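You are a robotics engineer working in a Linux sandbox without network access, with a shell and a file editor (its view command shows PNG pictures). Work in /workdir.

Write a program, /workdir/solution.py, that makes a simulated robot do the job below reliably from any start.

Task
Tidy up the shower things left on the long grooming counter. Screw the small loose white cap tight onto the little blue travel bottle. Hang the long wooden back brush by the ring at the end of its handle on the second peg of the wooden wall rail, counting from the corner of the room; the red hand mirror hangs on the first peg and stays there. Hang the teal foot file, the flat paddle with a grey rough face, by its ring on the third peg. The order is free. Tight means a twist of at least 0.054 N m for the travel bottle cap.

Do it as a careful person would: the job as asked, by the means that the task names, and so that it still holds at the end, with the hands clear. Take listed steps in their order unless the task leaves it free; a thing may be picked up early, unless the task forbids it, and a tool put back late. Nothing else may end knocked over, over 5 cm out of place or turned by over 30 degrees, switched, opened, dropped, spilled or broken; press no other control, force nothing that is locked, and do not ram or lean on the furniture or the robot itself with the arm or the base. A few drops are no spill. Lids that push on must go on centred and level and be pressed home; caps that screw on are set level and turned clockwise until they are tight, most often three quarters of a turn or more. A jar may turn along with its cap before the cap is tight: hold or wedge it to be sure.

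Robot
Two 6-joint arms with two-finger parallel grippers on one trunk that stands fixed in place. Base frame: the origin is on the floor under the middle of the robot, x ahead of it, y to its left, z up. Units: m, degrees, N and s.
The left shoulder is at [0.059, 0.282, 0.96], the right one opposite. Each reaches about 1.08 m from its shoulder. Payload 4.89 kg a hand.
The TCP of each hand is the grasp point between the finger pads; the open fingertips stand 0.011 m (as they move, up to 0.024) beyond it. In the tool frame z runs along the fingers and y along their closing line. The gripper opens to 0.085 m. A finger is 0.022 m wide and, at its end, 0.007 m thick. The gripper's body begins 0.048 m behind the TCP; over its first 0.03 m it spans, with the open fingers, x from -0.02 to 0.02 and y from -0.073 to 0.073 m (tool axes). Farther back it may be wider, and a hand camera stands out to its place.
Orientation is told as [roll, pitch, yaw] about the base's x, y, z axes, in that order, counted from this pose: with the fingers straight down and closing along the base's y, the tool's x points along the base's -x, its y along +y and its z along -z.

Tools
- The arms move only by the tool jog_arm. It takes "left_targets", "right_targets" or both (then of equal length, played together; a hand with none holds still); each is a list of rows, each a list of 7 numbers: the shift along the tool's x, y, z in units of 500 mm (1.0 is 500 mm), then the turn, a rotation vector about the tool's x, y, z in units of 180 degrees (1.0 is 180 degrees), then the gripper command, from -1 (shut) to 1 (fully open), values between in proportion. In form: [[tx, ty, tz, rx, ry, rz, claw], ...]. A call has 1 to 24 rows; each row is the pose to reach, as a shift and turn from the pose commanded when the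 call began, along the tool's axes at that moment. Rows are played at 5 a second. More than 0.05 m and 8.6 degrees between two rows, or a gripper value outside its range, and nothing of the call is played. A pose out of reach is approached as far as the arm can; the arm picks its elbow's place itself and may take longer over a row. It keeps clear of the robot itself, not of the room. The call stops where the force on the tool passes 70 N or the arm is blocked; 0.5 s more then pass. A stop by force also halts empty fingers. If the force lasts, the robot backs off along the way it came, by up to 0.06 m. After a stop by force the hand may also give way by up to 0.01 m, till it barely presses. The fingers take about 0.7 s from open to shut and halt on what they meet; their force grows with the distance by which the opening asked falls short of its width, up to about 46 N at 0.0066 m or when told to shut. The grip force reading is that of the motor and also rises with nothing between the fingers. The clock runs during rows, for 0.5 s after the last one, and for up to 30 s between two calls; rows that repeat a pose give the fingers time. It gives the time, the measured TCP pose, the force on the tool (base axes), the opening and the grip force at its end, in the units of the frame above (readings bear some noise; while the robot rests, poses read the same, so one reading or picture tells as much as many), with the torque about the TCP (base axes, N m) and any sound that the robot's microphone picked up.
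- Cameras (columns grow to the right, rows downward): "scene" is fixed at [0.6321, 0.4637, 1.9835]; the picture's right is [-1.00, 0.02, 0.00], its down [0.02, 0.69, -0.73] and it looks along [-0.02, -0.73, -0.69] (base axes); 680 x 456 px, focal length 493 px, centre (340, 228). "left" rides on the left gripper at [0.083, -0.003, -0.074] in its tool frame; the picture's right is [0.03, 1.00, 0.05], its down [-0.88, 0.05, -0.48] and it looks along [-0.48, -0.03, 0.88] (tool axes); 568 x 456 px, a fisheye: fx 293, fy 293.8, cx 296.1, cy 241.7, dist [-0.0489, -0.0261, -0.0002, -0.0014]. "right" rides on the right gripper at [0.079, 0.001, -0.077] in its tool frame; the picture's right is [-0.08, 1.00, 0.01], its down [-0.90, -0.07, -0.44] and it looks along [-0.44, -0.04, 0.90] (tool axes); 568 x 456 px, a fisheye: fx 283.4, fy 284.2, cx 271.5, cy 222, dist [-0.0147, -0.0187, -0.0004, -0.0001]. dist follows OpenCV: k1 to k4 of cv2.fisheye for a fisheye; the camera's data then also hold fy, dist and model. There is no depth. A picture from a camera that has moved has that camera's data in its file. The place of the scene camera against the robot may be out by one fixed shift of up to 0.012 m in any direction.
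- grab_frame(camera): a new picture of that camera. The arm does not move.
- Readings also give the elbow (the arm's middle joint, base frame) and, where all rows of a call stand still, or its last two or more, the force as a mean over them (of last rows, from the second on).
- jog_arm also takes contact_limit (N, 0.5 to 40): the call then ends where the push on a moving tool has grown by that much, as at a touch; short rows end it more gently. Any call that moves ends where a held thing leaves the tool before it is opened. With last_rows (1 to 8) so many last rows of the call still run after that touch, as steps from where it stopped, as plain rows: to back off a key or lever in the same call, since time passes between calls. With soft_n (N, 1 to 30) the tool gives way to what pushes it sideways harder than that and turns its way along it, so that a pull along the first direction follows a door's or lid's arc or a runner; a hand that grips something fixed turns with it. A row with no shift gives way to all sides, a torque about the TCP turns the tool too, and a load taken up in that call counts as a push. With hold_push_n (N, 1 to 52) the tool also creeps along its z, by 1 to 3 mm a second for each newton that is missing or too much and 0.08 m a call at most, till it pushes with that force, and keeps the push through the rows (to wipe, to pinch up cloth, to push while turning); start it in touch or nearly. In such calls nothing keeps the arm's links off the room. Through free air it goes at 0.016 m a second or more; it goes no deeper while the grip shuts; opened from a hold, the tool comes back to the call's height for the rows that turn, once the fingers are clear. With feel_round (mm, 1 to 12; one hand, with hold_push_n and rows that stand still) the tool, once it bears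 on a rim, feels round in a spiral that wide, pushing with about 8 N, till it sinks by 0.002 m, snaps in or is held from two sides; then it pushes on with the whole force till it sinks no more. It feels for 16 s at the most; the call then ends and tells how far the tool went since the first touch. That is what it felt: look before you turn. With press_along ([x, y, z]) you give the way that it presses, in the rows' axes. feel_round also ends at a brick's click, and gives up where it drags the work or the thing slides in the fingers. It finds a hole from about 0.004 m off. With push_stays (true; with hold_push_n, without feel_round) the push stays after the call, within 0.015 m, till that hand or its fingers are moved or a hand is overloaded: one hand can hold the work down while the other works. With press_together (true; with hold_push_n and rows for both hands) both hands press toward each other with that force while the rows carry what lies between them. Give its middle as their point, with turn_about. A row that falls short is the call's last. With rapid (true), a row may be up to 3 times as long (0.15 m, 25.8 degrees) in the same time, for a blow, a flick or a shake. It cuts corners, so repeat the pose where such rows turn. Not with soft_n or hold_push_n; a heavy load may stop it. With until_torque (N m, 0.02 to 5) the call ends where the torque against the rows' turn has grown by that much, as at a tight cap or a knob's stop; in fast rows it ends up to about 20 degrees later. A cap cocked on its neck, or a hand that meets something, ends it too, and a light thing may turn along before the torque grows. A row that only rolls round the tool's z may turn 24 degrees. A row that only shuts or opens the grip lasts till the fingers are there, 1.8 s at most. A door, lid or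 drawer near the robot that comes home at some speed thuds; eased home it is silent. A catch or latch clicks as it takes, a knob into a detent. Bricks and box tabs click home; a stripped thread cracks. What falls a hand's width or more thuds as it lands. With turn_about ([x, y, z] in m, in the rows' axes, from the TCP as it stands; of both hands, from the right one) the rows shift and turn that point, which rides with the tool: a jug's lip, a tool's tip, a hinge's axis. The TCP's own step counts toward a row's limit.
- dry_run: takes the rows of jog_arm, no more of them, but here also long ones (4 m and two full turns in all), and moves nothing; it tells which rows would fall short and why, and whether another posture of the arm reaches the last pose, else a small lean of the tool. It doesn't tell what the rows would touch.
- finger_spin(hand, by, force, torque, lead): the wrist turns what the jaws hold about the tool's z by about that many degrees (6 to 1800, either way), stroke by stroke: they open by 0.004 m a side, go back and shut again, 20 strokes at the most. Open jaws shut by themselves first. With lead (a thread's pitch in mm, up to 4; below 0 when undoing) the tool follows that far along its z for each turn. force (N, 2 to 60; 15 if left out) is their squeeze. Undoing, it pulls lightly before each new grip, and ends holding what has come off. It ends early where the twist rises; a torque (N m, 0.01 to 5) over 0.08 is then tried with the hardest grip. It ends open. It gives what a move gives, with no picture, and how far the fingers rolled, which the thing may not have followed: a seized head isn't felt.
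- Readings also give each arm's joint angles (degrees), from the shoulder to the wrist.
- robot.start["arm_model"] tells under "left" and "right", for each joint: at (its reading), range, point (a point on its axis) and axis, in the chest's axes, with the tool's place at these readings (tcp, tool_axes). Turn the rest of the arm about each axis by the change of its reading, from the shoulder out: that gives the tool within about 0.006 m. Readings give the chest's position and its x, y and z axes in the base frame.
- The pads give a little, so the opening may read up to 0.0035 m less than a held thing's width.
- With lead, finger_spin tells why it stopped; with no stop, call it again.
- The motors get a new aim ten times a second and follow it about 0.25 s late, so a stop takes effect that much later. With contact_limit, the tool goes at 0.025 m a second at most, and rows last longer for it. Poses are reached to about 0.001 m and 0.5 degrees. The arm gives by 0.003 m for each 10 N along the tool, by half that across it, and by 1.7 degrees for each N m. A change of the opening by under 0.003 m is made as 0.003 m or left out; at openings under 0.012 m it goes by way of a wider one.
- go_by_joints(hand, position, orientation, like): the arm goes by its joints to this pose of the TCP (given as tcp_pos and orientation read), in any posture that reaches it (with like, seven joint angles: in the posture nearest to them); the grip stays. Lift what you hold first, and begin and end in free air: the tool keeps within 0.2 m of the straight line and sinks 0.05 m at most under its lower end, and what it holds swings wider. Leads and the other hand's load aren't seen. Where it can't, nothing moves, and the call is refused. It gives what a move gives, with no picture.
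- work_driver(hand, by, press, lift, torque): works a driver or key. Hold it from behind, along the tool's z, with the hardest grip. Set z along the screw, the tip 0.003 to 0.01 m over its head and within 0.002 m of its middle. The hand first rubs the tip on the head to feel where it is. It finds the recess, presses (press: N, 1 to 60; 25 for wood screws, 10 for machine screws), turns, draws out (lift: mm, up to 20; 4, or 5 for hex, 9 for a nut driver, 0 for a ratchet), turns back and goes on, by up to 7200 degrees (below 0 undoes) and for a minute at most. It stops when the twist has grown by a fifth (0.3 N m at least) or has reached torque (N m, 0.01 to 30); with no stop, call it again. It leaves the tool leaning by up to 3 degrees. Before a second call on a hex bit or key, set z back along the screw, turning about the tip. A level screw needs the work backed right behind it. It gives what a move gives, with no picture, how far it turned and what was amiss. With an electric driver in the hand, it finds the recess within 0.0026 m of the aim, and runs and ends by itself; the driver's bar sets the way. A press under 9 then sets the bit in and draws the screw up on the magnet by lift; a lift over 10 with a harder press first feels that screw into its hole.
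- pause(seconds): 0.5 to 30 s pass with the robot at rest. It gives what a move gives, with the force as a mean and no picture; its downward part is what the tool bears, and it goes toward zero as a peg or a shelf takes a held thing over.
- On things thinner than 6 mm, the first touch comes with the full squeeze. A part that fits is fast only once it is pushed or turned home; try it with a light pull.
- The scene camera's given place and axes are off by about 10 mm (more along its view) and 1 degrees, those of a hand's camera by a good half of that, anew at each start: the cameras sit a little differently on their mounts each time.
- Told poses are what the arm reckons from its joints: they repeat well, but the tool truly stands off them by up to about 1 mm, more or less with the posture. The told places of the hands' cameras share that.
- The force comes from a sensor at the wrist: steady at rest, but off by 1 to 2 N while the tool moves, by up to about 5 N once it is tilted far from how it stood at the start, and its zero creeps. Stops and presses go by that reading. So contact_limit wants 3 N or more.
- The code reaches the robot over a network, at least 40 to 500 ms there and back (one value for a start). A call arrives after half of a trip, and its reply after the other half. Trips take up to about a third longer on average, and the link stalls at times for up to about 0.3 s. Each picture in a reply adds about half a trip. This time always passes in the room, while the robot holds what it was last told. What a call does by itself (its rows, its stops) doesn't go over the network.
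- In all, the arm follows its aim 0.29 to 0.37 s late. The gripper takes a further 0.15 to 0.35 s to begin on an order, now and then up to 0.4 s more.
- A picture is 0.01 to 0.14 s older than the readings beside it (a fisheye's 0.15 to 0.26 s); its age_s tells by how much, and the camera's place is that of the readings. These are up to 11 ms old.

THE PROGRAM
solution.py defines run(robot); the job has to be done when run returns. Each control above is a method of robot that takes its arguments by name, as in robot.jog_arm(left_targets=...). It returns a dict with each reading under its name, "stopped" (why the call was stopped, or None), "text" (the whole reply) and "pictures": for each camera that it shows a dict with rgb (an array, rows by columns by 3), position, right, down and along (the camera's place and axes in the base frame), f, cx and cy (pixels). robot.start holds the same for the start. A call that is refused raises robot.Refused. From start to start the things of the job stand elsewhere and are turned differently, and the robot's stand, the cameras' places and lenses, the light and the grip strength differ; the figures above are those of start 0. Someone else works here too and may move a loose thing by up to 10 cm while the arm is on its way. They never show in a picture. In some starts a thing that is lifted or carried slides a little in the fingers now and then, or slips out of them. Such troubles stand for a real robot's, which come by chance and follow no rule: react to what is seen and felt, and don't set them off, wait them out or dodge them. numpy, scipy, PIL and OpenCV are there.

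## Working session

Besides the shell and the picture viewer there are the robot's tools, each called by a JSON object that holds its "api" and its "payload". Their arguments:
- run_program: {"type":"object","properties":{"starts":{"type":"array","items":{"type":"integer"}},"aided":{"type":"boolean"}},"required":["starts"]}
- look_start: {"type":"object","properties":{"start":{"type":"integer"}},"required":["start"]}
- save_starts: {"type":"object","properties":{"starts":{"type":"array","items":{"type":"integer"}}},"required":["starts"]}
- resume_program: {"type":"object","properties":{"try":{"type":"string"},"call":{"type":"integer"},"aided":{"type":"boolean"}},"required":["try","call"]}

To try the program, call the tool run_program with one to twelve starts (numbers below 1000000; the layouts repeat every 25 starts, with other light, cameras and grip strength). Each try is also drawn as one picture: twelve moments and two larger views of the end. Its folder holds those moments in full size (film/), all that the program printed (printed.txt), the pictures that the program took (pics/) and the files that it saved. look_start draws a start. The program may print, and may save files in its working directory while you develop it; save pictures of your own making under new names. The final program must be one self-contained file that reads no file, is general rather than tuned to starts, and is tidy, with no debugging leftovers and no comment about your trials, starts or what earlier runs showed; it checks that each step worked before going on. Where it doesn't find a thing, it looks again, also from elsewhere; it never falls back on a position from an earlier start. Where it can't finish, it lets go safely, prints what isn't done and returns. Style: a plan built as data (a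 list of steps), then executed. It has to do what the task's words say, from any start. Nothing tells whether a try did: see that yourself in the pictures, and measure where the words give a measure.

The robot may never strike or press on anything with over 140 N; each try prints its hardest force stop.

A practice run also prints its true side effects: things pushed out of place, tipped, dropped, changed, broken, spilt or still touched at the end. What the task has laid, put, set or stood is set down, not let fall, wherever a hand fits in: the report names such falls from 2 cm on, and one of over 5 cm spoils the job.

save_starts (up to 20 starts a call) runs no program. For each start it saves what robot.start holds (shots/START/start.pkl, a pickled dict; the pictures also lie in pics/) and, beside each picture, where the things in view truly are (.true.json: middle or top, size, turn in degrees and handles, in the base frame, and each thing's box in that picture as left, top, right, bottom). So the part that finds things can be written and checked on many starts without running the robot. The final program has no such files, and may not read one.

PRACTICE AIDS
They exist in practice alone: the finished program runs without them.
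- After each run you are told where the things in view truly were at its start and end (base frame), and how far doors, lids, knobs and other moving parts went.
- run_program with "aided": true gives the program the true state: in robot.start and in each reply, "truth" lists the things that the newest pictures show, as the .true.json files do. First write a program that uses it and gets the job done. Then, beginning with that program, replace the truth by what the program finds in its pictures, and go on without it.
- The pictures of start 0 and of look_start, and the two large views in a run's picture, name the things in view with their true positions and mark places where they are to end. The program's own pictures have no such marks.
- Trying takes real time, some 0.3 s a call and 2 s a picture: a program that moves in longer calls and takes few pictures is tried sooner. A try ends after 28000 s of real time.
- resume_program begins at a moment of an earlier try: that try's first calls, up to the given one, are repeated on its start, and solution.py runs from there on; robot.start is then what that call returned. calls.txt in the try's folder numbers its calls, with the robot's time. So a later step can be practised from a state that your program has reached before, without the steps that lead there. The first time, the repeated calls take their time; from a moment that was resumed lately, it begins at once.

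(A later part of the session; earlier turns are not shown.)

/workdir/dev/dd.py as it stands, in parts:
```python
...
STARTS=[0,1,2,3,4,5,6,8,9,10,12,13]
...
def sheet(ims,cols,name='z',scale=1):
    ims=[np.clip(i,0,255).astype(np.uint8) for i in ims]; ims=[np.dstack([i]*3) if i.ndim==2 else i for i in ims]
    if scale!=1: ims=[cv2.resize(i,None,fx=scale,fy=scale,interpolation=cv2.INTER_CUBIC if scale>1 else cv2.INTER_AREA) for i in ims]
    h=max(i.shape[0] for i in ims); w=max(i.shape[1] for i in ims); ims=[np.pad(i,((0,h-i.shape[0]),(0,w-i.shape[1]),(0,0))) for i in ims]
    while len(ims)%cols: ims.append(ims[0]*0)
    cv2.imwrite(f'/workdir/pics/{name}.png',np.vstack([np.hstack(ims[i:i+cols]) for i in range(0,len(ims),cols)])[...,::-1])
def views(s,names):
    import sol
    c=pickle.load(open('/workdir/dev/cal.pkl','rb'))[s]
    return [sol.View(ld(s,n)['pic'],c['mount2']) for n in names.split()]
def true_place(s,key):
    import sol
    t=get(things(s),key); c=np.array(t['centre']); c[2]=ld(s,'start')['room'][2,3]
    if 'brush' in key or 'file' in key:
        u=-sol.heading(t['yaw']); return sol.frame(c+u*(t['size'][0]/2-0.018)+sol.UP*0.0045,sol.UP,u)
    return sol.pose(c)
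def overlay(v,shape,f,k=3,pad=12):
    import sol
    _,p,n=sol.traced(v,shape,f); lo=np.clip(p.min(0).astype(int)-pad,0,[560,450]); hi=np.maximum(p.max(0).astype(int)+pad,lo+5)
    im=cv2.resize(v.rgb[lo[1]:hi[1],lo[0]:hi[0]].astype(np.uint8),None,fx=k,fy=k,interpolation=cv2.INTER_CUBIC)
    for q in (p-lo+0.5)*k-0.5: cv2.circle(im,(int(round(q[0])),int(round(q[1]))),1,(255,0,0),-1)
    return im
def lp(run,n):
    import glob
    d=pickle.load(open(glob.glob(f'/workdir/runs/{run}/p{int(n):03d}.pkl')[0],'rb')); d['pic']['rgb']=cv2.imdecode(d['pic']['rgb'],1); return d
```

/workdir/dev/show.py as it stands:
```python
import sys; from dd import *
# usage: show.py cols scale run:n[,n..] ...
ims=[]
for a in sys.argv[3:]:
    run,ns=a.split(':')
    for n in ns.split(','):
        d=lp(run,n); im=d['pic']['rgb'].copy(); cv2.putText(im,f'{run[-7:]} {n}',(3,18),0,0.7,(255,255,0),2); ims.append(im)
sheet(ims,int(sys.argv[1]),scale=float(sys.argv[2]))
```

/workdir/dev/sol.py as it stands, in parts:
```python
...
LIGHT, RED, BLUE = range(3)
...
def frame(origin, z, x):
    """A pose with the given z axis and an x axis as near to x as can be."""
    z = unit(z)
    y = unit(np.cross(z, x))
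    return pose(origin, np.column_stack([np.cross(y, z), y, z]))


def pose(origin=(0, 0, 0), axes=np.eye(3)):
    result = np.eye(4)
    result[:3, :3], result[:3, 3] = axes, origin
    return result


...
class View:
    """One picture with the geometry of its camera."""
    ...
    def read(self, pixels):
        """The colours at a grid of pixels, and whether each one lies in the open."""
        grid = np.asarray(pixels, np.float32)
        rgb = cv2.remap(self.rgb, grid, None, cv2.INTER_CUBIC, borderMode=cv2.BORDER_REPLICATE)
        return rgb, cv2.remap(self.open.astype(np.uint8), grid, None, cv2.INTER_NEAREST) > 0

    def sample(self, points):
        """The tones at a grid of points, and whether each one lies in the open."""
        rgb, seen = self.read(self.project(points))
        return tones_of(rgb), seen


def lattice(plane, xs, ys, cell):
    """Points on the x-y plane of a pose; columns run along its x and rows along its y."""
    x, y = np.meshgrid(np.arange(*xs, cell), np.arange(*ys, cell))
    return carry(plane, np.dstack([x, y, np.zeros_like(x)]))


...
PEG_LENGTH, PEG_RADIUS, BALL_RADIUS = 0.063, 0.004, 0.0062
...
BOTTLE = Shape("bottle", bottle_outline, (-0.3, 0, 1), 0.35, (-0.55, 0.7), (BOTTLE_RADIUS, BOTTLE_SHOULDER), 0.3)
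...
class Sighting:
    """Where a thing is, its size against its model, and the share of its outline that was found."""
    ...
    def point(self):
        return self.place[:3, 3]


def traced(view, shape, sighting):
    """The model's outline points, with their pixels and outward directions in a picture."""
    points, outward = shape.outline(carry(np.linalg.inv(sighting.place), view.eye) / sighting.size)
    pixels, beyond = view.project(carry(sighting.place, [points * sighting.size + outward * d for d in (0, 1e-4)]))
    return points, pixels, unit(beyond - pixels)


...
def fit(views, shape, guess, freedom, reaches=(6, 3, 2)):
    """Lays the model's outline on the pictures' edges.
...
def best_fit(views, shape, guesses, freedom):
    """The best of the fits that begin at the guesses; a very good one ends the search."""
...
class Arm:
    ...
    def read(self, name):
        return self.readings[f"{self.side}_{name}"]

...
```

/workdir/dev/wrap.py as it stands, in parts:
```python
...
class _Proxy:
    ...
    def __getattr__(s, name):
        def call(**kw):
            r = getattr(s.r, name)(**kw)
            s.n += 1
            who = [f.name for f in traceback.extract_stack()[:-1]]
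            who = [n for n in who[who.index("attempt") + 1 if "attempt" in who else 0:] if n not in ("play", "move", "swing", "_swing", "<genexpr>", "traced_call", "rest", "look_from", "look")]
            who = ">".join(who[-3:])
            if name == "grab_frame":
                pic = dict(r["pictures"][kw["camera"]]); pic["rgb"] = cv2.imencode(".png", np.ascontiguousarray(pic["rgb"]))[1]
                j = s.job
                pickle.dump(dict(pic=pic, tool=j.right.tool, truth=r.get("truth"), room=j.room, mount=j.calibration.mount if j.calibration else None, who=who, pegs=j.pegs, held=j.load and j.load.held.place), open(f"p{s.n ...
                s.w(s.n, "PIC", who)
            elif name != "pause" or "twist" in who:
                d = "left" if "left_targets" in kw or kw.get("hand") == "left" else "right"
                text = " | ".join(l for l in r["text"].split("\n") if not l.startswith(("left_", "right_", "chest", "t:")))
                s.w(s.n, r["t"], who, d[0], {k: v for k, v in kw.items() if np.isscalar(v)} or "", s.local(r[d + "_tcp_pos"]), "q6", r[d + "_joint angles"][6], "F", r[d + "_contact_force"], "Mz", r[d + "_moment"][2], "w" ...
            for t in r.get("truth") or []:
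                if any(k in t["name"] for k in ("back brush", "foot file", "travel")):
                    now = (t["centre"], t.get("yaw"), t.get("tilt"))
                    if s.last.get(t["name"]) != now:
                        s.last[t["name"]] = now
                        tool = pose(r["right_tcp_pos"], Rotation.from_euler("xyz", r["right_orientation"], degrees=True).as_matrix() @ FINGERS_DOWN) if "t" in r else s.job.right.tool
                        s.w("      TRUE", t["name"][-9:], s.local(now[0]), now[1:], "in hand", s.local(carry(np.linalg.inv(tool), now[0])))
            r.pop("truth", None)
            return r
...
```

{"api": "run_program", "payload": {"starts": [0,3], "aided": true}}

```text
start 0: the program ran to its end; ended at 801 s after 377 calls; force stops 0; side effects: none; picture: runs/018_start0/film.png
truly, at the start (base frame, m): travel shampoo bottle middle [0.861, -0.082, 0.898], turned 27.0 degrees; back brush middle [0.866, -0.389, 0.87], turned -89.0 degrees; second peg top [0.962, -0.682, 1.342], turned 176.0 degrees; pumice foot file middle [0.697, -0.367, 0.862], turned -105.0 degrees; third peg top [0.853, -0.674, 1.342], turned 176.0 degrees
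truly, at the end (base frame, m): travel shampoo bottle middle [0.859, -0.08, 0.898], turned 13.0 degrees; back brush middle [0.963, -0.678, 1.182], turned -59.0 degrees; second peg top [0.962, -0.682, 1.342], turned 176.0 degrees; pumice foot file middle [0.851, -0.674, 1.248], turned 176.0 degrees; third peg top [0.853, -0.674, 1.342], turned 176.0 degrees; travel bottle cap middle [0.759, -0.149, 0.864], turned 1.0 degrees; sponge middle [0.972, -0.186, 0.873]; curling iron clamp middle [0.945, -0.529, 0.896], turned to -0.0 degrees (shut 0.0, open 22.0); gel nail tip stand middle [1.057, -0.309, 0.873], turned -4.0 degrees; gel nail tip stand middle [1.055, -0.344, 0.873], turned -4.0 degrees; gel nail tip stand middle [1.052, -0.38, 0.873], turned -4.0 degrees; curling iron middle [0.944, -0.542, 0.873], turned -94.0 degrees; rechargeable battery middle [1.057, -0.444, 0.883], turned -94.0 degrees; toothbrush middle [1.033, -0.116, 0.866], turned -96.0 degrees; rechargeable battery middle [1.055, -0.474, 0.883], turned -94.0 degrees; comb middle [1.036, -0.071, 0.86], turned -91.0 degrees
truly, parts that move: curling iron clamp turns from 0 (shut) to 22 (open) degrees: -0 at the start, -0 to -0 on the way, -0 at the end; curling iron switch slides from 0 (shut) to 12 (open) mm: 0 at the start, 0 to 0 on the way, 0 at the end; right counter top drawer slides from 0 (shut) to 504 (open) mm: 0 at the start, 0 to 0 on the way, 0 at the end; nail lamp start button slides from 0 (shut) to 3 (open) mm: -0 at the start, -0 to -0 on the way, -0 at the end; battery tester test button slides from 0 (shut) to 3 (open) mm: -0 at the start, -0 to -0 on the way, -0 at the end; sensor soap dispenser lid turns from 0 (shut) to 100 (open) degrees: -0 at the start, -0 to -0 on the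 way, -0 at the end; electric toothbrush power button slides from 0 (shut) to 3 (open) mm: -0 at the start, -0 to -0 on the way, -0 at the end
hang the foot file: stopped in row 5 (right hand): the held thing left the tool; the commanded pose is now the measured one
put the cap on: stopped in row 3 (right hand): it sank and bears again, or is held from two sides; the commanded pose is now the measured one
put the cap on: stopped in row 3 (right hand): it sank and bears again, or is held from two sides; the commanded pose is now the measured one
put the cap on: the bottle is not where it was
put the cap on: the bottle is not where it was
Not done: put the cap on, tighten the cap, let go of the bottle

start 3: the program ran to its end; ended at 772 s after 439 calls; force stops 0; side effects: none; picture: runs/018_start3/film.png
truly, at the start (base frame, m): travel shampoo bottle middle [0.91, -0.099, 0.906], turned 174.0 degrees; back brush middle [0.83, -0.227, 0.878], turned -92.0 degrees; second peg top [0.978, -0.481, 1.349], turned -176.0 degrees; pumice foot file middle [0.719, -0.247, 0.87], turned -96.0 degrees; third peg top [0.868, -0.488, 1.349], turned -176.0 degrees
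truly, at the end (base frame, m): travel shampoo bottle middle [0.911, -0.099, 0.906], turned 173.0 degrees; back brush middle [0.975, -0.466, 1.189], turned -170.0 degrees; second peg top [0.978, -0.481, 1.349], turned -176.0 degrees; pumice foot file middle [0.868, -0.487, 1.256], turned -102.0 degrees; third peg top [0.868, -0.488, 1.349], turned -176.0 degrees; travel bottle cap middle [0.692, 0.022, 0.872], turned -35.0 degrees; sponge middle [0.917, 0.011, 0.881]; gel nail tip stand middle [0.964, -0.117, 0.881], turned 21.0 degrees; curling iron clamp middle [0.939, -0.332, 0.904], turned to -0.0 degrees (shut 0.0, open 22.0); rechargeable battery middle [0.996, -0.272, 0.891], turned -97.0 degrees; gel nail tip stand middle [1.019, -0.188, 0.881], turned 23.0 degrees; gel nail tip stand middle [1.024, -0.101, 0.881], turned -42.0 degrees; curling iron middle [0.94, -0.344, 0.881], turned -86.0 degrees; rechargeable battery middle [1.01, -0.31, 0.891], turned -61.0 degrees; rechargeable battery middle [1.038, -0.256, 0.891], turned -123.0 degrees; toothbrush middle [0.968, 0.09, 0.873], turned -88.0 degrees
truly, parts that move: curling iron clamp turns from 0 (shut) to 22 (open) degrees: -0 at the start, -0 to -0 on the way, -0 at the end; right counter top drawer slides from 0 (shut) to 504 (open) mm: 45 at the start, 45 to 45 on the way, 45 at the end; curling iron switch slides from 0 (shut) to 12 (open) mm: 0 at the start, 0 to 0 on the way, 0 at the end; nail lamp start button slides from 0 (shut) to 3 (open) mm: -0 at the start, -0 to -0 on the way, -0 at the end; battery tester test button slides from 0 (shut) to 3 (open) mm: -0 at the start, -0 to -0 on the way, -0 at the end; sensor soap dispenser lid turns from 0 (shut) to 100 (open) degrees: -0 at the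 start, -0 to -0 on the way, -0 at the end
hang the back brush: the back brush is not to be seen on its peg
hang the back brush: the back brush is not to be seen
hang the back brush: the back brush is not to be seen
hang the back brush: the back brush is not to be seen
put the cap on: the bottle is not where it was
put the cap on: the bottle is not where it was
put the cap on: the bottle is not where it was
put the cap on: the bottle is not where it was
Not done: hang the back brush, put the cap on, tighten the cap, let go of the bottle
```

```bash
cd /workdir/runs/018_start0; awk '/!!!! hang the foot/{c++} c==0' log.txt | grep -v "PIC" | cut -c1-210 | sed -n '12,200p' | grep -v "TRUE oo\|TRUE ottle"
```

```text
15 33.0 calibrate>survey>travel r  [752.1, -103.7, 1095.7] q6 14.6 F [0.3, -0.2, 0.3] Mz -0.01 w 0.0851 0.1 right joints allow a turn about the tool's z of: [160.0, -190.0]
18 38.6 calibrate>survey>travel r  [788.3, -328.6, 1057.9] q6 -86.2 F [0.8, 0.5, 1.2] Mz -0.03 w 0.0851 0.1 right joints allow a turn about the tool's z of: [260.0, -90.0]
   = find_on_counter bottle [861.8, -81.5, 856.5] yaw 0.0 size 0.986 support 0.99 in hand [-296.9, -14.3, 136.5] 0.2s
21 44.8 touch_counter>travel r  [785.5, -265.8, 1001.2] q6 -10.3 F [0.8, -0.4, 0.6] Mz 0.01 w 0.0 35.4 right joints allow a turn about the tool's z of: [180.0, -160.0]
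24 48.9 touch_counter r  [786.2, -265.9, 914.4] q6 -10.4 F [-0.1, 0.5, 0.6] Mz 0.03 w 0.0 35.9 right joints allow a turn about the tool's z of: [180.0, -160.0]
25 51.3 touch_counter r {'contact_limit': 4} [785.8, -266.1, 888.2] q6 -10.5 F [-0.2, 0.3, 0.6] Mz 0.01 w 0.0 35.5 right joints allow a turn about the tool's z of: [180.0, -160.0]
26 54.3 touch_counter r {'contact_limit': 3} [785.6, -265.9, 880.8] q6 -10.5 F [0.0, 0.7, 1.0] Mz 0.0 w 0.0 35.8 right joints allow a turn about the tool's z of: [180.0, -160.0] | stopped in row 10 (right hand)
27 57.5 touch_counter>rise r  [785.8, -265.7, 1001.4] q6 -10.5 F [0.5, 0.1, -0.5] Mz 0.0 w 0.0 35.6 right joints allow a turn about the tool's z of: [180.0, -160.0]
28 63.0 find_pegs>travel r  [708.8, -380.0, 1290.9] q6 -149.8 F [1.0, -0.4, -0.2] Mz 0.01 w 0.0299 0.0 right joints allow a turn about the tool's z of: [320.0, -20.0]
   = find_rail [0.275, 0.015, 0.48]
31 67.1 find_pegs>travel r  [806.5, -514.3, 1304.6] q6 -144.6 F [0.3, -0.9, -0.1] Mz 0.1 w 0.0299 0.1 right joints allow a turn about the tool's z of: [320.0, -30.0]
34 71.3 find_pegs>travel r  [967.4, -537.2, 1276.4] q6 -153.1 F [0.7, -1.0, 0.2] Mz 0.08 w 0.0299 0.0 right joints allow a turn about the tool's z of: [320.0, -20.0]
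   = find_pegs {2: [963.9, -650.0, 1337.5], 3: [857.0, -645.1, 1336.4]}
   = find_on_counter back brush [864.1, -239.6, 862.3] yaw 90.3 size 0.998 support 0.73 in hand [-441.7, 75.6, -265.0] 1.3s
   = find_on_counter bottle [861.4, -80.9, 857.8] yaw 0.0 size 0.987 support 0.99 in hand [-487.2, 0.0, -397.1] 0.2s
37 80.7 pick_by_handle>follow>travel r  [956.4, -405.3, 1040.5] q6 21.9 F [0.9, 0.4, 0.4] Mz -0.03 w 0.04 0.0 right joints allow a turn about the tool's z of: [150.0, -190.0]
38 83.7 pick_by_handle>follow>travel r  [864.8, -338.9, 988.1] q6 85.9 F [0.9, 0.4, -0.3] Mz 0.0 w 0.04 0.0 right joints allow a turn about the tool's z of: [90.0, -260.0]
   = find_on_counter back brush [864.4, -239.3, 862.3] yaw 90.5 size 1.014 support 0.85 in hand [99.7, 0.4, 125.8] 0.2s
   = find_on_counter None
43 89.8 hang>pick_by_handle>take r  [865.4, -319.2, 932.8] q6 87.3 F [0.3, 0.0, 0.1] Mz -0.02 w 0.0361 0.0 right joints allow a turn about the tool's z of: [80.0, -260.0]
   = fit back brush [864.6, -239.8, 862.3] yaw 90.5 size 1.020 support 0.96 in hand [79.4, -0.1, 70.1] 0.0s
46 93.2 hang>pick_by_handle>take r  [865.0, -319.2, 917.4] q6 87.3 F [0.3, 0.3, 0.3] Mz 0.0 w 0.0361 0.1 right joints allow a turn about the tool's z of: [80.0, -260.0]
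47 96.1 hang>pick_by_handle>take r {'contact_limit': 5} [865.1, -319.1, 882.1] q6 87.3 F [0.3, -0.1, 0.4] Mz 0.01 w 0.0361 0.0 right joints allow a turn about the tool's z of: [80.0, -260.0]
48 98.0 pick_by_handle>take>grip r  [865.0, -319.1, 882.2] q6 87.3 F [-0.1, 0.0, 0.5] Mz -0.04 w 0.02 46.0 right joints allow a turn about the tool's z of: [80.0, -260.0]
      TRUE ack brush [866.0, -389.0, 870.0] (-90.0, 0) in hand [-69.9, 0.4, 12.2]
49 100.8 hang>pick_by_handle>rise r  [865.0, -319.2, 982.1] q6 87.2 F [0.5, 0.2, -1.4] Mz -0.02 w 0.02 45.6 right joints allow a turn about the tool's z of: [80.0, -260.0]
      TRUE ack brush [866.0, -389.0, 970.0] (-90.0, 0) in hand [-69.8, 0.5, 11.9]
50 106.1 hang>travel r  [763.7, -287.0, 1049.0] q6 -56.7 F [0.0, 0.4, -1.0] Mz -0.01 w 0.02 45.8 right joints allow a turn about the tool's z of: [230.0, -110.0]
      TRUE ack brush [802.0, -228.0, 1037.0] (57.0, 1) in hand [-70.4, 0.4, 11.6]
51 108.1 hang>travel r  [741.7, -282.1, 1057.9] q6 -83.7 F [0.6, 0.1, -0.7] Mz 0.0 w 0.02 45.8 right joints allow a turn about the tool's z of: [250.0, -90.0]
      TRUE ack brush [749.0, -212.0, 1046.0] (84.0, 1) in hand [-70.4, 0.2, 12.4]
   = best_fit back brush [732.6, -360.9, 1037.4] yaw -96.1 size 1.014 support 0.98 in hand [79.5, 0.7, 20.6] 0.0s
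54 114.7 hang>travel r  [893.8, -507.6, 1266.6] q6 -162.7 F [0.9, -0.7, -0.8] Mz -0.02 w 0.02 45.7 right joints allow a turn about the tool's z of: [330.0, -10.0]
      TRUE ack brush [897.0, -513.0, 1194.0] (121.0, 85) in hand [-70.3, -0.5, 19.1]
55 116.8 hang r  [939.6, -590.9, 1266.6] q6 -162.2 F [0.6, -1.2, -0.5] Mz 0.05 w 0.02 46.3 right joints allow a turn about the tool's z of: [330.0, -10.0]
      TRUE ack brush [942.0, -597.0, 1195.0] (114.0, 85) in hand [-69.3, -0.1, 19.1]
   = best_fit back brush [949.6, -616.8, 1342.7] yaw -66.8 size 1.014 support 0.94 in hand [79.3, 0.8, 13.7] 0.0s
58 120.1 hang>thread r  [943.5, -597.8, 1263.9] q6 -163.9 F [0.3, -1.0, -0.5] Mz 0.1 w 0.02 45.7 right joints allow a turn about the tool's z of: [340.0, -10.0]
      TRUE ack brush [946.0, -605.0, 1192.0] (113.0, 86) in hand [-69.8, 0.3, 18.9]
59 125.2 hang>thread r {'contact_limit': 6} [952.8, -656.8, 1261.6] q6 -166.9 F [0.6, -1.0, -0.5] Mz 0.05 w 0.02 45.7 right joints allow a turn about the tool's z of: [340.0, 0.0]
      TRUE ack brush [956.0, -665.0, 1190.0] (115.0, 86) in hand [-69.5, -0.1, 19.4]
60 127.5 hang>thread r {'contact_limit': 3} [952.3, -656.6, 1254.9] q6 -166.9 F [0.0, -0.4, 0.7] Mz -0.04 w 0.02 45.6 right joints allow a turn about the tool's z of: [340.0, 0.0] | stopped in row 7 (right hand
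      TRUE ack brush [955.0, -664.0, 1183.0] (114.0, 86) in hand [-69.9, 0.1, 18.5]
61 129.2 leave_hanging>let_go>grip r  [953.5, -656.7, 1254.8] q6 -167.0 F [0.2, -1.1, 0.7] Mz 0.11 w 0.0361 0.0 right joints allow a turn about the tool's z of: [340.0, 0.0]
      TRUE ack brush [954.0, -675.0, 1182.0] (-168.0, 90) in hand [-69.4, 6.2, 27.9]
62 130.4 hang>leave_hanging r  [954.1, -656.7, 1254.9] q6 -166.5 F [0.6, -1.1, 0.4] Mz 0.02 w 0.0361 0.1 right joints allow a turn about the tool's z of: [340.0, -10.0]
      TRUE ack brush [957.0, -676.0, 1182.0] (-142.0, 90) in hand [-69.5, 6.2, 28.8]
63 133.3 hang>leave_hanging r  [916.4, -564.9, 1269.0] q6 -164.6 F [0.5, -1.4, 0.5] Mz 0.06 w 0.0361 0.1 right joints allow a turn about the tool's z of: [340.0, -10.0]
      TRUE ack brush [963.0, -678.0, 1182.0] (-59.0, 92) in hand [-68.6, 7.5, 133.3]
   = hangs_on True
66 139.2 find>survey>travel r  [741.4, -281.6, 1057.4] q6 -83.4 F [0.3, 0.4, -0.2] Mz 0.01 w 0.0851 0.1 right joints allow a turn about the tool's z of: [250.0, -90.0]
67 142.8 find>survey>travel r  [750.2, -397.3, 1085.5] q6 -11.1 F [0.6, 0.4, -0.9] Mz 0.0 w 0.0851 0.0 right joints allow a turn about the tool's z of: [180.0, -160.0]
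70 148.6 find>survey>travel r  [820.2, -209.3, 1084.4] q6 102.5 F [0.1, 0.2, 0.2] Mz 0.02 w 0.0851 0.0 right joints allow a turn about the tool's z of: [70.0, -270.0]
73 154.8 find>survey>travel r  [752.2, -103.4, 1102.5] q6 14.3 F [0.2, -0.3, 0.6] Mz 0.0 w 0.0851 0.0 right joints allow a turn about the tool's z of: [160.0, -190.0]
76 160.2 find>survey>travel r  [786.9, -328.6, 1065.5] q6 -85.8 F [0.6, 0.2, 0.0] Mz -0.01 w 0.0851 0.0 right joints allow a turn about the tool's z of: [260.0, -90.0]
   = find_on_counter foot file [717.4, -287.2, 862.3] yaw 74.8 size 1.005 support 0.89 in hand [-85.9, 118.5, 162.5] 0.7s
   = find_on_counter bottle [861.4, -81.0, 857.8] yaw 0.0 size 0.987 support 0.99 in hand [-299.5, -12.7, 141.7] 0.2s
79 168.4 pick_by_handle>follow>travel r  [719.0, -359.0, 1002.0] q6 56.4 F [0.6, 0.6, 0.2] Mz 0.0 w 0.04 0.1 right joints allow a turn about the tool's z of: [110.0, -230.0]
80 170.8 pick_by_handle>follow>travel r  [696.3, -364.4, 987.6] q6 98.0 F [0.8, 0.6, -0.5] Mz 0.0 w 0.04 0.0 right joints allow a turn about the tool's z of: [70.0, -270.0]
   = find_on_counter foot file [718.4, -287.1, 862.3] yaw 74.7 size 1.002 support 0.96 in hand [80.1, 0.8, 125.3] 0.1s
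   = find_on_counter None
85 176.6 hang>pick_by_handle>take r  [702.5, -344.9, 932.6] q6 99.8 F [0.4, 0.4, 0.6] Mz 0.01 w 0.0361 0.2 right joints allow a turn about the tool's z of: [70.0, -270.0]
   = fit foot file [718.4, -287.3, 862.3] yaw 74.8 size 0.999 support 0.89 in hand [59.9, 0.0, 69.9] 0.0s
88 179.9 hang>pick_by_handle>take r  [702.3, -345.2, 917.5] q6 99.8 F [0.3, 0.3, 0.1] Mz 0.01 w 0.0361 0.1 right joints allow a turn about the tool's z of: [70.0, -270.0]
89 182.8 hang>pick_by_handle>take r {'contact_limit': 5} [702.0, -345.1, 882.2] q6 100.3 F [0.0, 0.8, 0.4] Mz 0.03 w 0.0361 0.0 right joints allow a turn about the tool's z of: [70.0, -270.0]
90 184.4 pick_by_handle>take>grip r  [702.0, -345.2, 882.4] q6 100.3 F [-0.4, 0.9, 0.7] Mz 0.04 w 0.0173 45.6 right joints allow a turn about the tool's z of: [70.0, -270.0]
91 187.3 hang>pick_by_handle>rise r  [702.5, -344.9, 983.0] q6 100.3 F [0.7, 0.8, -1.0] Mz 0.01 w 0.0173 46.0 right joints allow a turn about the tool's z of: [70.0, -270.0]
      TRUE foot file [697.0, -367.0, 963.0] (-105.0, 0) in hand [-22.8, 0.8, 20.0]
92 192.5 hang>travel r  [735.4, -296.8, 1040.0] q6 -41.9 F [0.5, 0.3, -0.4] Mz -0.03 w 0.0173 45.2 right joints allow a turn about the tool's z of: [210.0, -130.0]
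      TRUE foot file [753.0, -282.0, 1020.0] (41.0, 0) in hand [-23.0, -0.4, 20.0]
93 195.0 hang>travel r  [741.4, -281.3, 1058.4] q6 -83.3 F [0.7, 0.1, -0.5] Mz -0.01 w 0.0168 45.6 right joints allow a turn about the tool's z of: [250.0, -90.0]
      TRUE foot file [744.0, -259.0, 1038.0] (84.0, 0) in hand [-22.6, -0.1, 20.3]
   = best_fit foot file [734.8, -340.4, 1038.4] yaw -95.7 size 1.002 support 0.94 in hand [59.2, 0.1, 20.1] 0.0s
96 199.0 hang>travel r  [818.1, -357.0, 1098.7] q6 -106.0 F [0.3, 0.4, 0.0] Mz -0.02 w 0.0 37.0 right joints allow a turn about the tool's z of: [280.0, -70.0] | heard: thud, thud | stopped in row 5 (right hand
      TRUE foot file [752.0, -358.0, 865.0] (90.0, 176) in hand [-94.6, 122.1, 187.5]
```

```bash
cd /workdir/dev; sed -i 's/("left_", "right_", "chest", "t:")/("left_", "right_", "chest", "t:", "right joints", "left joints")/' wrap.py; cd /workdir/runs/018_start0; sed -e 's/[a-z]* joints allow[^]]*\]//' log.txt | awk '/pick_cap/{p=1} p{print} /!!!! put the cap/{exit}' | grep -v "PIC" | cut -c1-190; grep "best_fit bottle\|fit bottle" log.txt ../018_start3/log.txt | cut -c1-150; grep -B3 "hangs_on" ../018_start3/log.txt | cut -c1-100 | head -12;  grep "PIC.*hold_bottle>pinp" log.txt ../018_start3/log.txt | cut -c1-40
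```

```text
149 303.6 pick_cap>follow>travel r  [761.9, -159.3, 987.2] q6 69.2 F [0.1, -0.7, 0.8] Mz -0.01 w 0.0363 0.0 
150 305.1 pick_cap>follow>travel r  [756.8, -149.4, 982.9] q6 79.5 F [0.2, 0.0, -0.4] Mz 0.0 w 0.0363 0.1 
   = find_on_counter cap [757.9, -149.4, 857.8] yaw 0.0 size 1.007 support 0.96 in hand [-0.7, 0.8, 125.1] 0.1s
153 308.4 pick_cap>pinpoint>travel r  [757.9, -149.1, 982.9] q6 79.9 F [0.0, 0.3, -0.2] Mz 0.0 w 0.0363 0.1 
156 315.5 pick_cap>pinpoint>travel r  [758.1, -149.2, 982.6] q6 -64.6 F [0.4, 0.3, -0.1] Mz -0.01 w 0.0363 0.1 
157 317.5 pick_cap>pinpoint>travel r  [758.0, -149.2, 982.6] q6 -100.4 F [0.3, 0.2, -0.1] Mz 0.0 w 0.0363 0.0 
   = best_fit cap [757.6, -149.6, 857.1] yaw 0.0 size 1.008 support 0.98 in hand [-0.1, 0.6, 125.5] 0.0s
160 321.1 put_cap_on>pick_cap>travel r  [756.9, -150.8, 982.5] q6 -100.4 F [0.1, 0.4, 0.1] Mz 0.0 w 0.0363 0.1 
161 322.8 put_cap_on>pick_cap>take r  [757.5, -149.4, 932.9] q6 -100.3 F [-0.1, 0.7, 0.3] Mz -0.01 w 0.0363 0.1 
   = fit cap [757.0, -149.8, 857.8] yaw 0.0 size 0.996 support 1.00 in hand [-0.0, 0.7, 75.4] 0.0s
164 326.1 put_cap_on>pick_cap>take r  [757.7, -149.2, 917.5] q6 -100.3 F [1.1, -0.1, 0.1] Mz 0.03 w 0.0363 0.1 
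165 328.9 put_cap_on>pick_cap>take r {'contact_limit': 5} [757.4, -149.3, 883.1] q6 -100.4 F [0.1, 0.4, 0.7] Mz 0.02 w 0.0363 0.0 
166 330.7 pick_cap>take>grip r  [757.4, -149.3, 883.3] q6 -100.4 F [0.2, 0.4, 0.6] Mz 0.02 w 0.0205 45.8 
167 333.8 put_cap_on>pick_cap>rise r  [757.5, -149.2, 1002.5] q6 -100.4 F [0.6, -0.1, -0.9] Mz -0.01 w 0.0205 46.3 
      TRUE ottle cap [758.0, -150.0, 983.0] (-4.0, 0) in hand [1.0, -0.1, 19.5]
168 339.0 put_cap_on>hold_bottle>travel r  [833.0, -105.5, 1009.1] q6 49.1 F [-0.6, 0.2, -0.3] Mz -0.01 w 0.02 45.8 
      TRUE ottle cap [833.0, -105.0, 986.0] (-147.0, 0) in hand [0.3, 0.4, 23.1]
169 342.7 put_cap_on>hold_bottle>travel r  [856.5, -84.0, 1002.0] q6 135.9 F [-0.1, 0.2, -0.3] Mz 0.0 w 0.02 46.0 
      TRUE ottle cap [857.0, -83.0, 979.0] (127.0, 0) in hand [1.1, -0.0, 23.0]
170 348.4 put_cap_on>hold_bottle>travel l  [757.0, -15.8, 1010.8] q6 -4.2 F [4.1, 0.6, -1.1] Mz -0.43 w 0.0504 0.0 
171 349.7 hold_bottle>follow>travel r  [856.6, -82.6, 1003.1] q6 136.0 F [-0.5, -0.1, -0.4] Mz 0.03 w 0.02 46.3 
      TRUE ottle cap [857.0, -82.0, 980.0] (127.0, 0) in hand [0.7, 0.1, 23.1]
   = find_on_counter bottle [862.2, -81.4, 857.8] yaw 0.0 size 0.996 support 0.99 in hand [3.8, 4.3, 145.3] 0.1s
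174 353.7 put_cap_on>hold_bottle l  [797.7, -41.5, 925.7] q6 -3.6 F [3.8, 0.6, -1.2] Mz -0.41 w 0.0504 0.1 
   = fit bottle [862.2, -81.4, 857.8] yaw 0.0 size 0.995 support 0.98 in hand [3.8, 4.4, 145.3] 0.0s
177 359.8 put_cap_on>hold_bottle l {'contact_limit': 6} [854.5, -76.5, 903.5] q6 -3.5 F [3.2, 0.3, -1.6] Mz -0.32 w 0.0504 0.1 
178 361.7 put_cap_on>hold_bottle>grip l  [854.5, -76.4, 903.6] q6 -3.5 F [3.2, 0.1, -1.8] Mz -0.3 w 0.0297 18.1 
179 363.0 hold_bottle>pinpoint>travel r  [857.6, -82.7, 1003.2] q6 136.1 F [0.3, -0.3, -0.1] Mz 0.01 w 0.02 45.4 
      TRUE ottle cap [858.0, -82.0, 980.0] (127.0, 0) in hand [0.9, -0.1, 23.2]
182 370.0 hold_bottle>pinpoint>travel r  [858.0, -83.5, 1002.5] q6 -8.4 F [-0.4, 0.2, 0.5] Mz 0.01 w 0.02 45.8 
      TRUE ottle cap [858.0, -84.0, 979.0] (-88.0, 0) in hand [0.2, -0.5, 23.5]
183 372.1 hold_bottle>pinpoint>travel r  [857.3, -83.5, 1003.2] q6 -44.1 F [0.4, 0.3, -0.4] Mz 0.01 w 0.02 45.9 
      TRUE ottle cap [857.0, -84.0, 980.0] (-53.0, 0) in hand [0.6, -0.1, 23.2]
   = best_fit bottle [861.6, -81.5, 858.0] yaw 0.0 size 0.994 support 0.66 in hand [-4.0, -2.9, 145.2] 0.0s
186 378.2 put_cap_on>start_thread r  [861.4, -81.9, 974.4] q6 -153.0 F [0.1, 0.1, 0.0] Mz 0.03 w 0.02 46.1 
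      TRUE ottle cap [862.0, -82.0, 951.0] (56.0, 0) in hand [0.6, -0.0, 23.4]
187 381.0 put_cap_on>start_thread r {'contact_limit': 3} [861.3, -81.4, 968.2] q6 -152.9 F [-0.8, 0.3, 0.6] Mz 0.0 w 0.02 45.7  | stopped in row 9 (right hand): the force on the tool changed
      TRUE ottle cap [862.0, -81.0, 945.0] (56.0, 0) in hand [0.6, -0.6, 23.2]
188 384.1 put_cap_on>start_thread r {'hold_push_n': 6, 'feel_round': 4} [860.6, -81.7, 962.1] q6 -152.9 F [0.3, 0.4, -0.2] Mz 0.0 w 0.02 45.8  | the right tool went since the first touch: [-
      TRUE ottle cap [861.0, -82.0, 939.0] (56.0, 0) in hand [0.4, 0.2, 23.1]
!!!! put the cap on: stopped in row 3 (right hand): it sank and bears again, or is held from two sides; the commanded pose is now the measured one
log.txt:   = fit bottle [862.2, -81.4, 857.8] yaw 0.0 size 0.995 support 0.98 in hand [3.8, 4.4, 145.3] 0.0s
log.txt:   = best_fit bottle [861.6, -81.5, 858.0] yaw 0.0 size 0.994 support 0.66 in hand [-4.0, -2.9, 145.2] 0.0s
log.txt:   = fit bottle [861.7, -81.1, 857.8] yaw 0.0 size 1.000 support 0.97 in hand [-0.0, 1.2, 144.8] 0.0s
log.txt:   = best_fit bottle [861.0, -81.4, 858.0] yaw 0.0 size 0.992 support 0.69 in hand [-3.6, -2.1, 144.8] 0.0s
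log.txt:   = fit bottle [860.0, -80.1, 857.8] yaw 0.0 size 0.997 support 0.97 in hand [0.1, 1.1, 144.9] 0.0s
log.txt:   = best_fit bottle [859.7, -80.6, 861.9] yaw 0.0 size 1.005 support 0.47 in hand [0.2, -0.0, 141.2] 0.0s
log.txt:   = fit bottle [860.0, -80.2, 857.8] yaw 0.0 size 0.995 support 0.99 in hand [0.1, 1.7, 145.0] 0.0s
log.txt:   = best_fit bottle [859.5, -80.7, 863.2] yaw 0.0 size 0.994 support 0.45 in hand [-0.2, 0.1, 139.5] 0.0s
../018_start3/log.txt:   = fit bottle [909.8, -99.1, 866.2] yaw 0.0 size 0.991 support 0.97 in hand [13.9, 0.8, 112.0] 0.0s
../018_start3/log.txt:   = fit bottle [853.6, -112.6, 866.2] yaw 0.0 size 1.000 support 0.95 in hand [1.5, 0.4, 143.9] 0.0s
../018_start3/log.txt:   = best_fit bottle [853.2, -112.2, 871.1] yaw 0.0 size 0.999 support 0.42 in hand [-0.5, 0.4, 139.9] 0.0s
../018_start3/log.txt:   = fit bottle [853.8, -112.0, 866.2] yaw 0.0 size 1.002 support 0.96 in hand [0.8, 0.6, 145.1] 0.0s
../018_start3/log.txt:   = best_fit bottle [852.8, -111.7, 868.3] yaw 0.0 size 1.038 support 0.45 in hand [0.2, 1.1, 142.6] 0.0s
../018_start3/log.txt:   = fit bottle [854.2, -112.0, 866.2] yaw 0.0 size 0.997 support 0.97 in hand [0.9, 0.4, 144.9] 0.0s
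../018_start3/log.txt:   = best_fit bottle [853.6, -111.5, 869.6] yaw 0.0 size 1.015 support 0.47 in hand [-0.6, 1.1, 141.4] 0.0s
../018_start3/log.txt:   = fit bottle [854.3, -111.9, 866.2] yaw 0.0 size 0.998 support 0.96 in hand [1.4, -1.0, 145.1] 0.0s
../018_start3/log.txt:   = best_fit bottle [853.5, -111.7, 869.2] yaw 0.0 size 1.015 support 0.49 in hand [0.7, 0.8, 142.1] 0.0s
../018_start3/log.txt:   = fit bottle [853.4, -112.7, 866.2] yaw 0.0 size 0.994 support 0.99 in hand [14.0, -0.9, 112.1] 0.0s
      TRUE ack brush [977.0, -466.0, 1189.0] (-129.0, 90) in hand [-72.0, 9.2, 130.9]
65 PIC hang
      TRUE ack brush [976.0, -466.0, 1189.0] (-167.0, 90) in hand [-72.0, 10.0, 130.3]
   = hangs_on False
      TRUE ack brush [975.0, -466.0, 1189.0] (-170.0, 90) in hand [-72.1, 10.9, 129.7]
67 PIC hang
   = hangs_on False
69 PIC hang
   = hangs_on False
--
149 252.4 hang>leave_hanging r  [798.8, -380.5, 1297.5] q6 -163.2 F [-2.4, -0.3, 1.7] Mz 0.28 w 0.03
      TRUE foot file [868.0, -487.0, 1256.0] (-102.0, 90) in hand [-24.1, 12.5, 130.8]
log.txt:181 PIC put_cap_on>hold_bottle>p
log.txt:185 PIC put_cap_on>hold_bottle>p
log.txt:243 PIC put_cap_on>hold_bottle>p
log.txt:247 PIC put_cap_on>hold_bottle>p
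log.txt:305 PIC put_cap_on>hold_bottle>p
log.txt:309 PIC put_cap_on>hold_bottle>p
log.txt:363 PIC put_cap_on>hold_bottle>p
log.txt:367 PIC put_cap_on>hold_bottle>p
../018_start3/log.txt:225 PIC put_cap_on
../018_start3/log.txt:229 PIC put_cap_on
../018_start3/log.txt:282 PIC put_cap_on
../018_start3/log.txt:286 PIC put_cap_on
../018_start3/log.txt:339 PIC put_cap_on
../018_start3/log.txt:343 PIC put_cap_on
../018_start3/log.txt:396 PIC put_cap_on
../018_start3/log.txt:400 PIC put_cap_on
```

```bash
cd /workdir/dev; python3 show.py 4 0.8 018_start0:181,185,305,309 018_start3:225,229,65,69
```

```text
(no output)
```

View /workdir/pics/z.png

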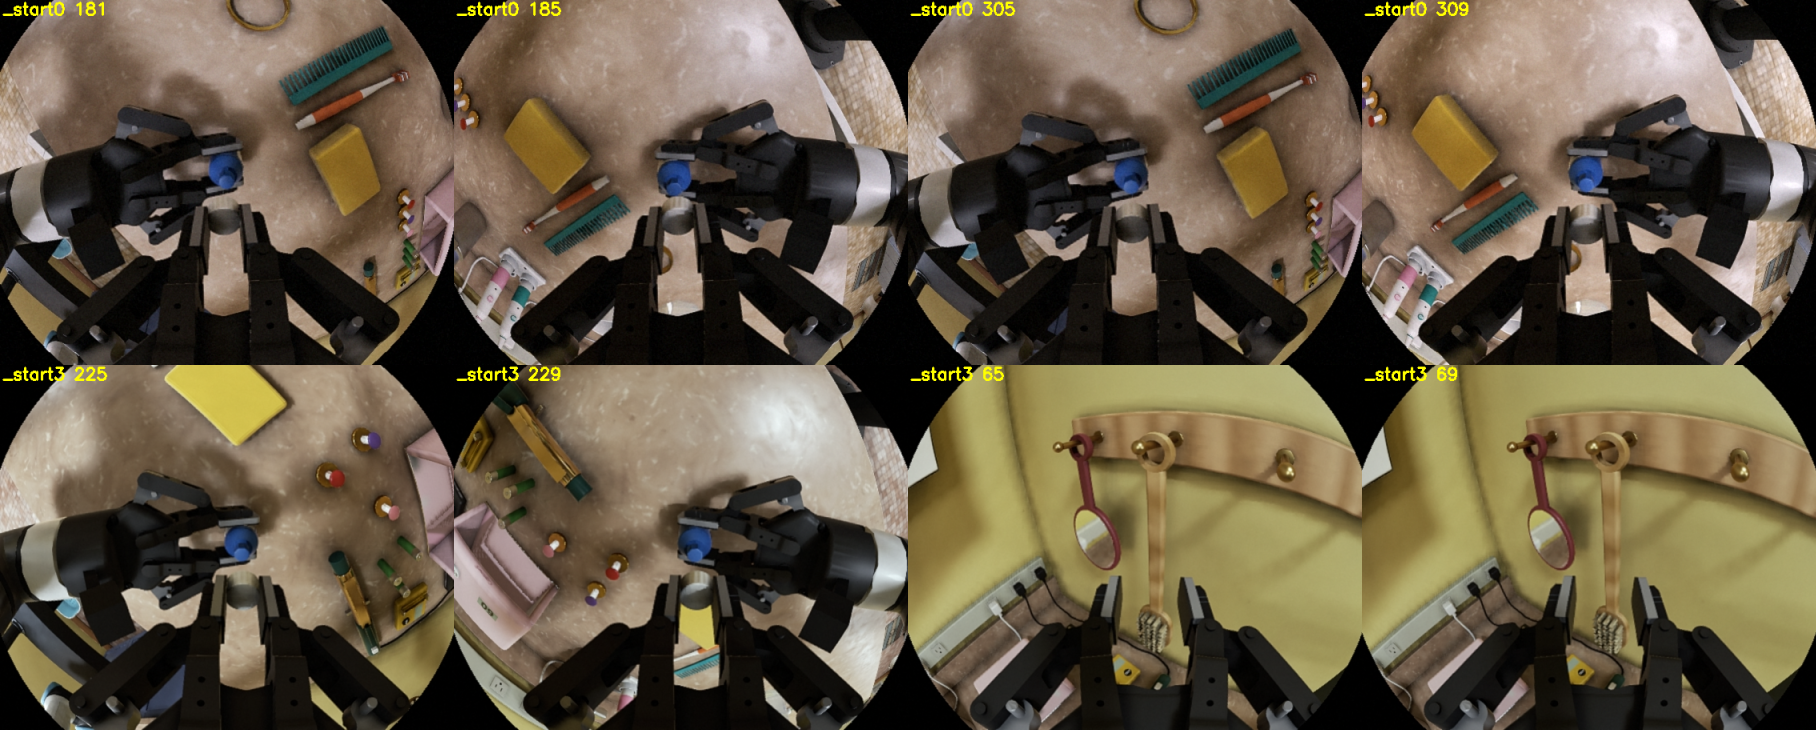

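```bash
cd /workdir/dev; cat > t18.py <<'E'
from dd import *
from sol import *
np.set_printoptions(precision=2)
for run,a,b,p in (('018_start0',181,185,(861.5,-81.5)),('018_start0',305,309,(860,-80)),('018_start3',225,229,(853.6,-112.6)),('018_start3',282,286,(853.6,-112.6))):
    ds=[lp(run,n) for n in (a,b)]; vs=[View(d['pic'],d['mount']) for d in ds]; g=Sighting(pose((p[0]/1e3,p[1]/1e3,ds[0]['room'][2,3])))
    print('open share',[v.read(traced(v,BOTTLE,g)[1][None])[1].mean().round(2) for v in vs],end=' ')
    for v in vs: v.open[:]=True
    f=best_fit(vs,BOTTLE,[g],(0.01,0.01,0.003,0,0,0,0.03)); print(f.point*1000,round(f.size,3),round(f.support,2),[t['centre'] for t in ds[0]['truth'] if 'shampoo' in t['name']],[fit([v],BOTTLE,g,(0.01,0.01,0,0,0,0,0)).point[:2]*1000 for v in vs])
import glob,re
for run in ('018_start0','018_start3'):
    for l in open(f'../runs/{run}/log.txt'):
        if re.match(r'\d+ PIC hang$',l):
            d=lp(run,l.split()[0]); v=View(d['pic'],d['mount'])
            for k,peg in d['pegs'].items():
                out=[]
                for depth in np.arange(0,PEG_LENGTH,0.005):
                    points = lattice(peg @ frame(-Y * depth, -Y, X), (-0.024, 0.025), (-0.085, -0.045), 0.004); t,s=v.sample(points[:,::6]); st=t[:,1:2]-t[:,::2]
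                    out.append((np.median((st[...,BLUE]+np.abs(st[...,RED])).min(1)),np.median(st,0).ravel()))
                print(run,l.split()[0],k,max(out,key=lambda o:o[0]))
E
python3 t18.py
```

```text
open share [np.float64(0.8), np.float64(0.81)] [860.39 -83.14 862.31] 0.985 0.54 [[0.861, -0.082, 0.898], [0.778, -0.052, 0.551]] [array([859.74, -84.83]), array([860.99, -81.55])]
open share [np.float64(0.79), np.float64(0.85)] [859.36 -80.28 862.9 ] 0.999 0.52 [[0.859, -0.08, 0.898], [0.778, -0.052, 0.551]] [array([857.95, -82.88]), array([860.55, -77.41])]
open share [np.float64(0.82), np.float64(0.75)] [ 853.23 -112.21  871.82] 0.991 0.55 [[0.854, -0.113, 0.906]] [array([ 851.64, -114.84]), array([ 854.77, -109.8 ])]
open share [np.float64(0.79), np.float64(0.72)] [ 853.58 -112.2   872.66] 0.987 0.54 [[0.854, -0.112, 0.906]] [array([ 851.92, -114.97]), array([ 855.27, -109.42])]
018_start0 65 2 (np.float32(0.15661001), array([0.1 , 0.08, 0.07, 0.2 , 0.06, 0.11], dtype=float32))
018_start0 65 3 (np.float32(0.023282528), array([ 0.05, -0.01,  0.02,  0.03, -0.01,  0.02], dtype=float32))
018_start0 136 2 (np.float32(0.12573576), array([0.03, 0.07, 0.04, 0.3 , 0.05, 0.08], dtype=float32))
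018_start0 136 3 (np.float32(1.0391831), array([-0.16, -0.53,  0.51,  0.03, -0.58,  0.55], dtype=float32))
018_start3 65 2 (np.float32(0.11011505), array([-0.07,  0.12, -0.01,  0.04,  0.08,  0.03], dtype=float32))
018_start3 65 3 (np.float32(0.011266232), array([ 0.06, -0.01,  0.02,  0.02, -0.01,  0.  ], dtype=float32))
018_start3 67 2 (np.float32(0.11331463), array([-0.05,  0.11,  0.01,  0.02,  0.09,  0.04], dtype=float32))
018_start3 67 3 (np.float32(0.012188435), array([ 0.04, -0.01,  0.01,  0.02, -0.01,  0.01], dtype=float32))
018_start3 69 2 (np.float32(0.11142397), array([-0.07,  0.12,  0.01,  0.02,  0.09,  0.03], dtype=float32))
018_start3 69 3 (np.float32(0.013182163), array([ 0.05, -0.02,  0.02,  0.03, -0.01,  0.01], dtype=float32))
018_start3 151 2 (np.float32(0.10078573), array([-0.  ,  0.1 ,  0.02,  0.14,  0.06,  0.02], dtype=float32))
018_start3 151 3 (np.float32(1.058876), array([-0.16, -0.51,  0.54,  0.03, -0.56,  0.59], dtype=float32))
```

```bash
cd /workdir/dev; cat > t18.py <<'E'
from dd import *
from sol import *
import dataclasses
np.set_printoptions(precision=1)
ims=[]
for hue in ((0,-0.5,0.6),(0,-1,0),(0,0,1)):
  B=dataclasses.replace(BOTTLE,hue=hue); print(hue)
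  for run,a,b,p in (('018_start0',181,185,(861.5,-81.5)),('018_start0',305,309,(860,-80)),('018_start3',225,229,(853.6,-112.6)),('018_start3',282,286,(853.6,-112.6))):
    ds=[lp(run,n) for n in (a,b)]; vs=[View(d['pic'],d['mount']) for d in ds]; g=Sighting(pose((p[0]/1e3,p[1]/1e3,ds[0]['room'][2,3])))
    for v in vs: v.open[:]=True
    f=best_fit(vs,B,[g],(0.01,0.01,0.003,0,0,0,0.03)); print(f.point*1000,round(f.size,3),round(f.support,2),[fit([v],B,g,(0.01,0.01,0,0,0,0,0)).point[:2]*1000 for v in vs])
    ims+=[overlay(v,B,f,3) for v in vs]
  out=[]
  for s in STARTS:
    g=Sighting(true_place(s,'shampoo bottle')); f=fit(views(s,'o0 o2'),B,g,(0.01,0.01,0.003,0,0,0,0.03)); out.append([*(f.point-g.point)*1000,f.size*100,f.support*100])
  print(np.mean(out,0),np.std(out,0))
sheet(ims,8)
E
python3 t18.py
```

```text
(0, -0.5, 0.6)
[861.  -81.7 858.7] 0.991 0.61 [array([861.7, -81.7]), array([860.9, -81.5])]
[858.9 -80.1 859.4] 0.989 0.55 [array([859.3, -80.4]), array([858.8, -79.3])]
[ 853.  -112.1  867.8] 0.997 0.55 [array([ 852.4, -112.8]), array([ 853.4, -111.3])]
[ 853.4 -112.4  866.7] 0.995 0.53 [array([ 853.2, -112.5]), array([ 853.7, -111.3])]
[ 0.1  0.1 -0.1 99.4 79.3] [0.4 0.4 1.1 0.4 6. ]
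(0, -1, 0)
[860.9 -81.8 859.6] 0.98 0.53 [array([861.8, -81.6]), array([860.7, -81.6])]
[859.  -80.2 859.7] 0.982 0.47 [array([859.2, -80.4]), array([858.6, -79.3])]
[ 852.8 -112.2  867. ] 0.999 0.48 [array([ 852.5, -112.7]), array([ 853.2, -111.6])]
[ 853.4 -112.5  867.3] 0.985 0.51 [array([ 852.9, -112.4]), array([ 853.4, -112.5])]
[ 0.1  0.1  0.5 98.5 71.3] [0.4 0.4 0.9 0.4 9. ]
(0, 0, 1)
[861.  -81.6 858.3] 0.996 0.57 [array([861.6, -81.7]), array([860.9, -81.5])]
[858.9 -80.1 859.1] 0.994 0.52 [array([859.1, -80.6]), array([858.8, -78.7])]
[ 853.  -112.2  867.6] 0.999 0.61 [array([ 852.3, -112.9]), array([ 853.4, -111.3])]
[ 853.3 -111.9  867.3] 1.002 0.56 [array([ 853.2, -112.7]), array([ 853.6, -110.9])]
[ 0.1  0.1 -0.4 99.9 79.3] [0.4 0.4 1.1 0.6 5.2]
```

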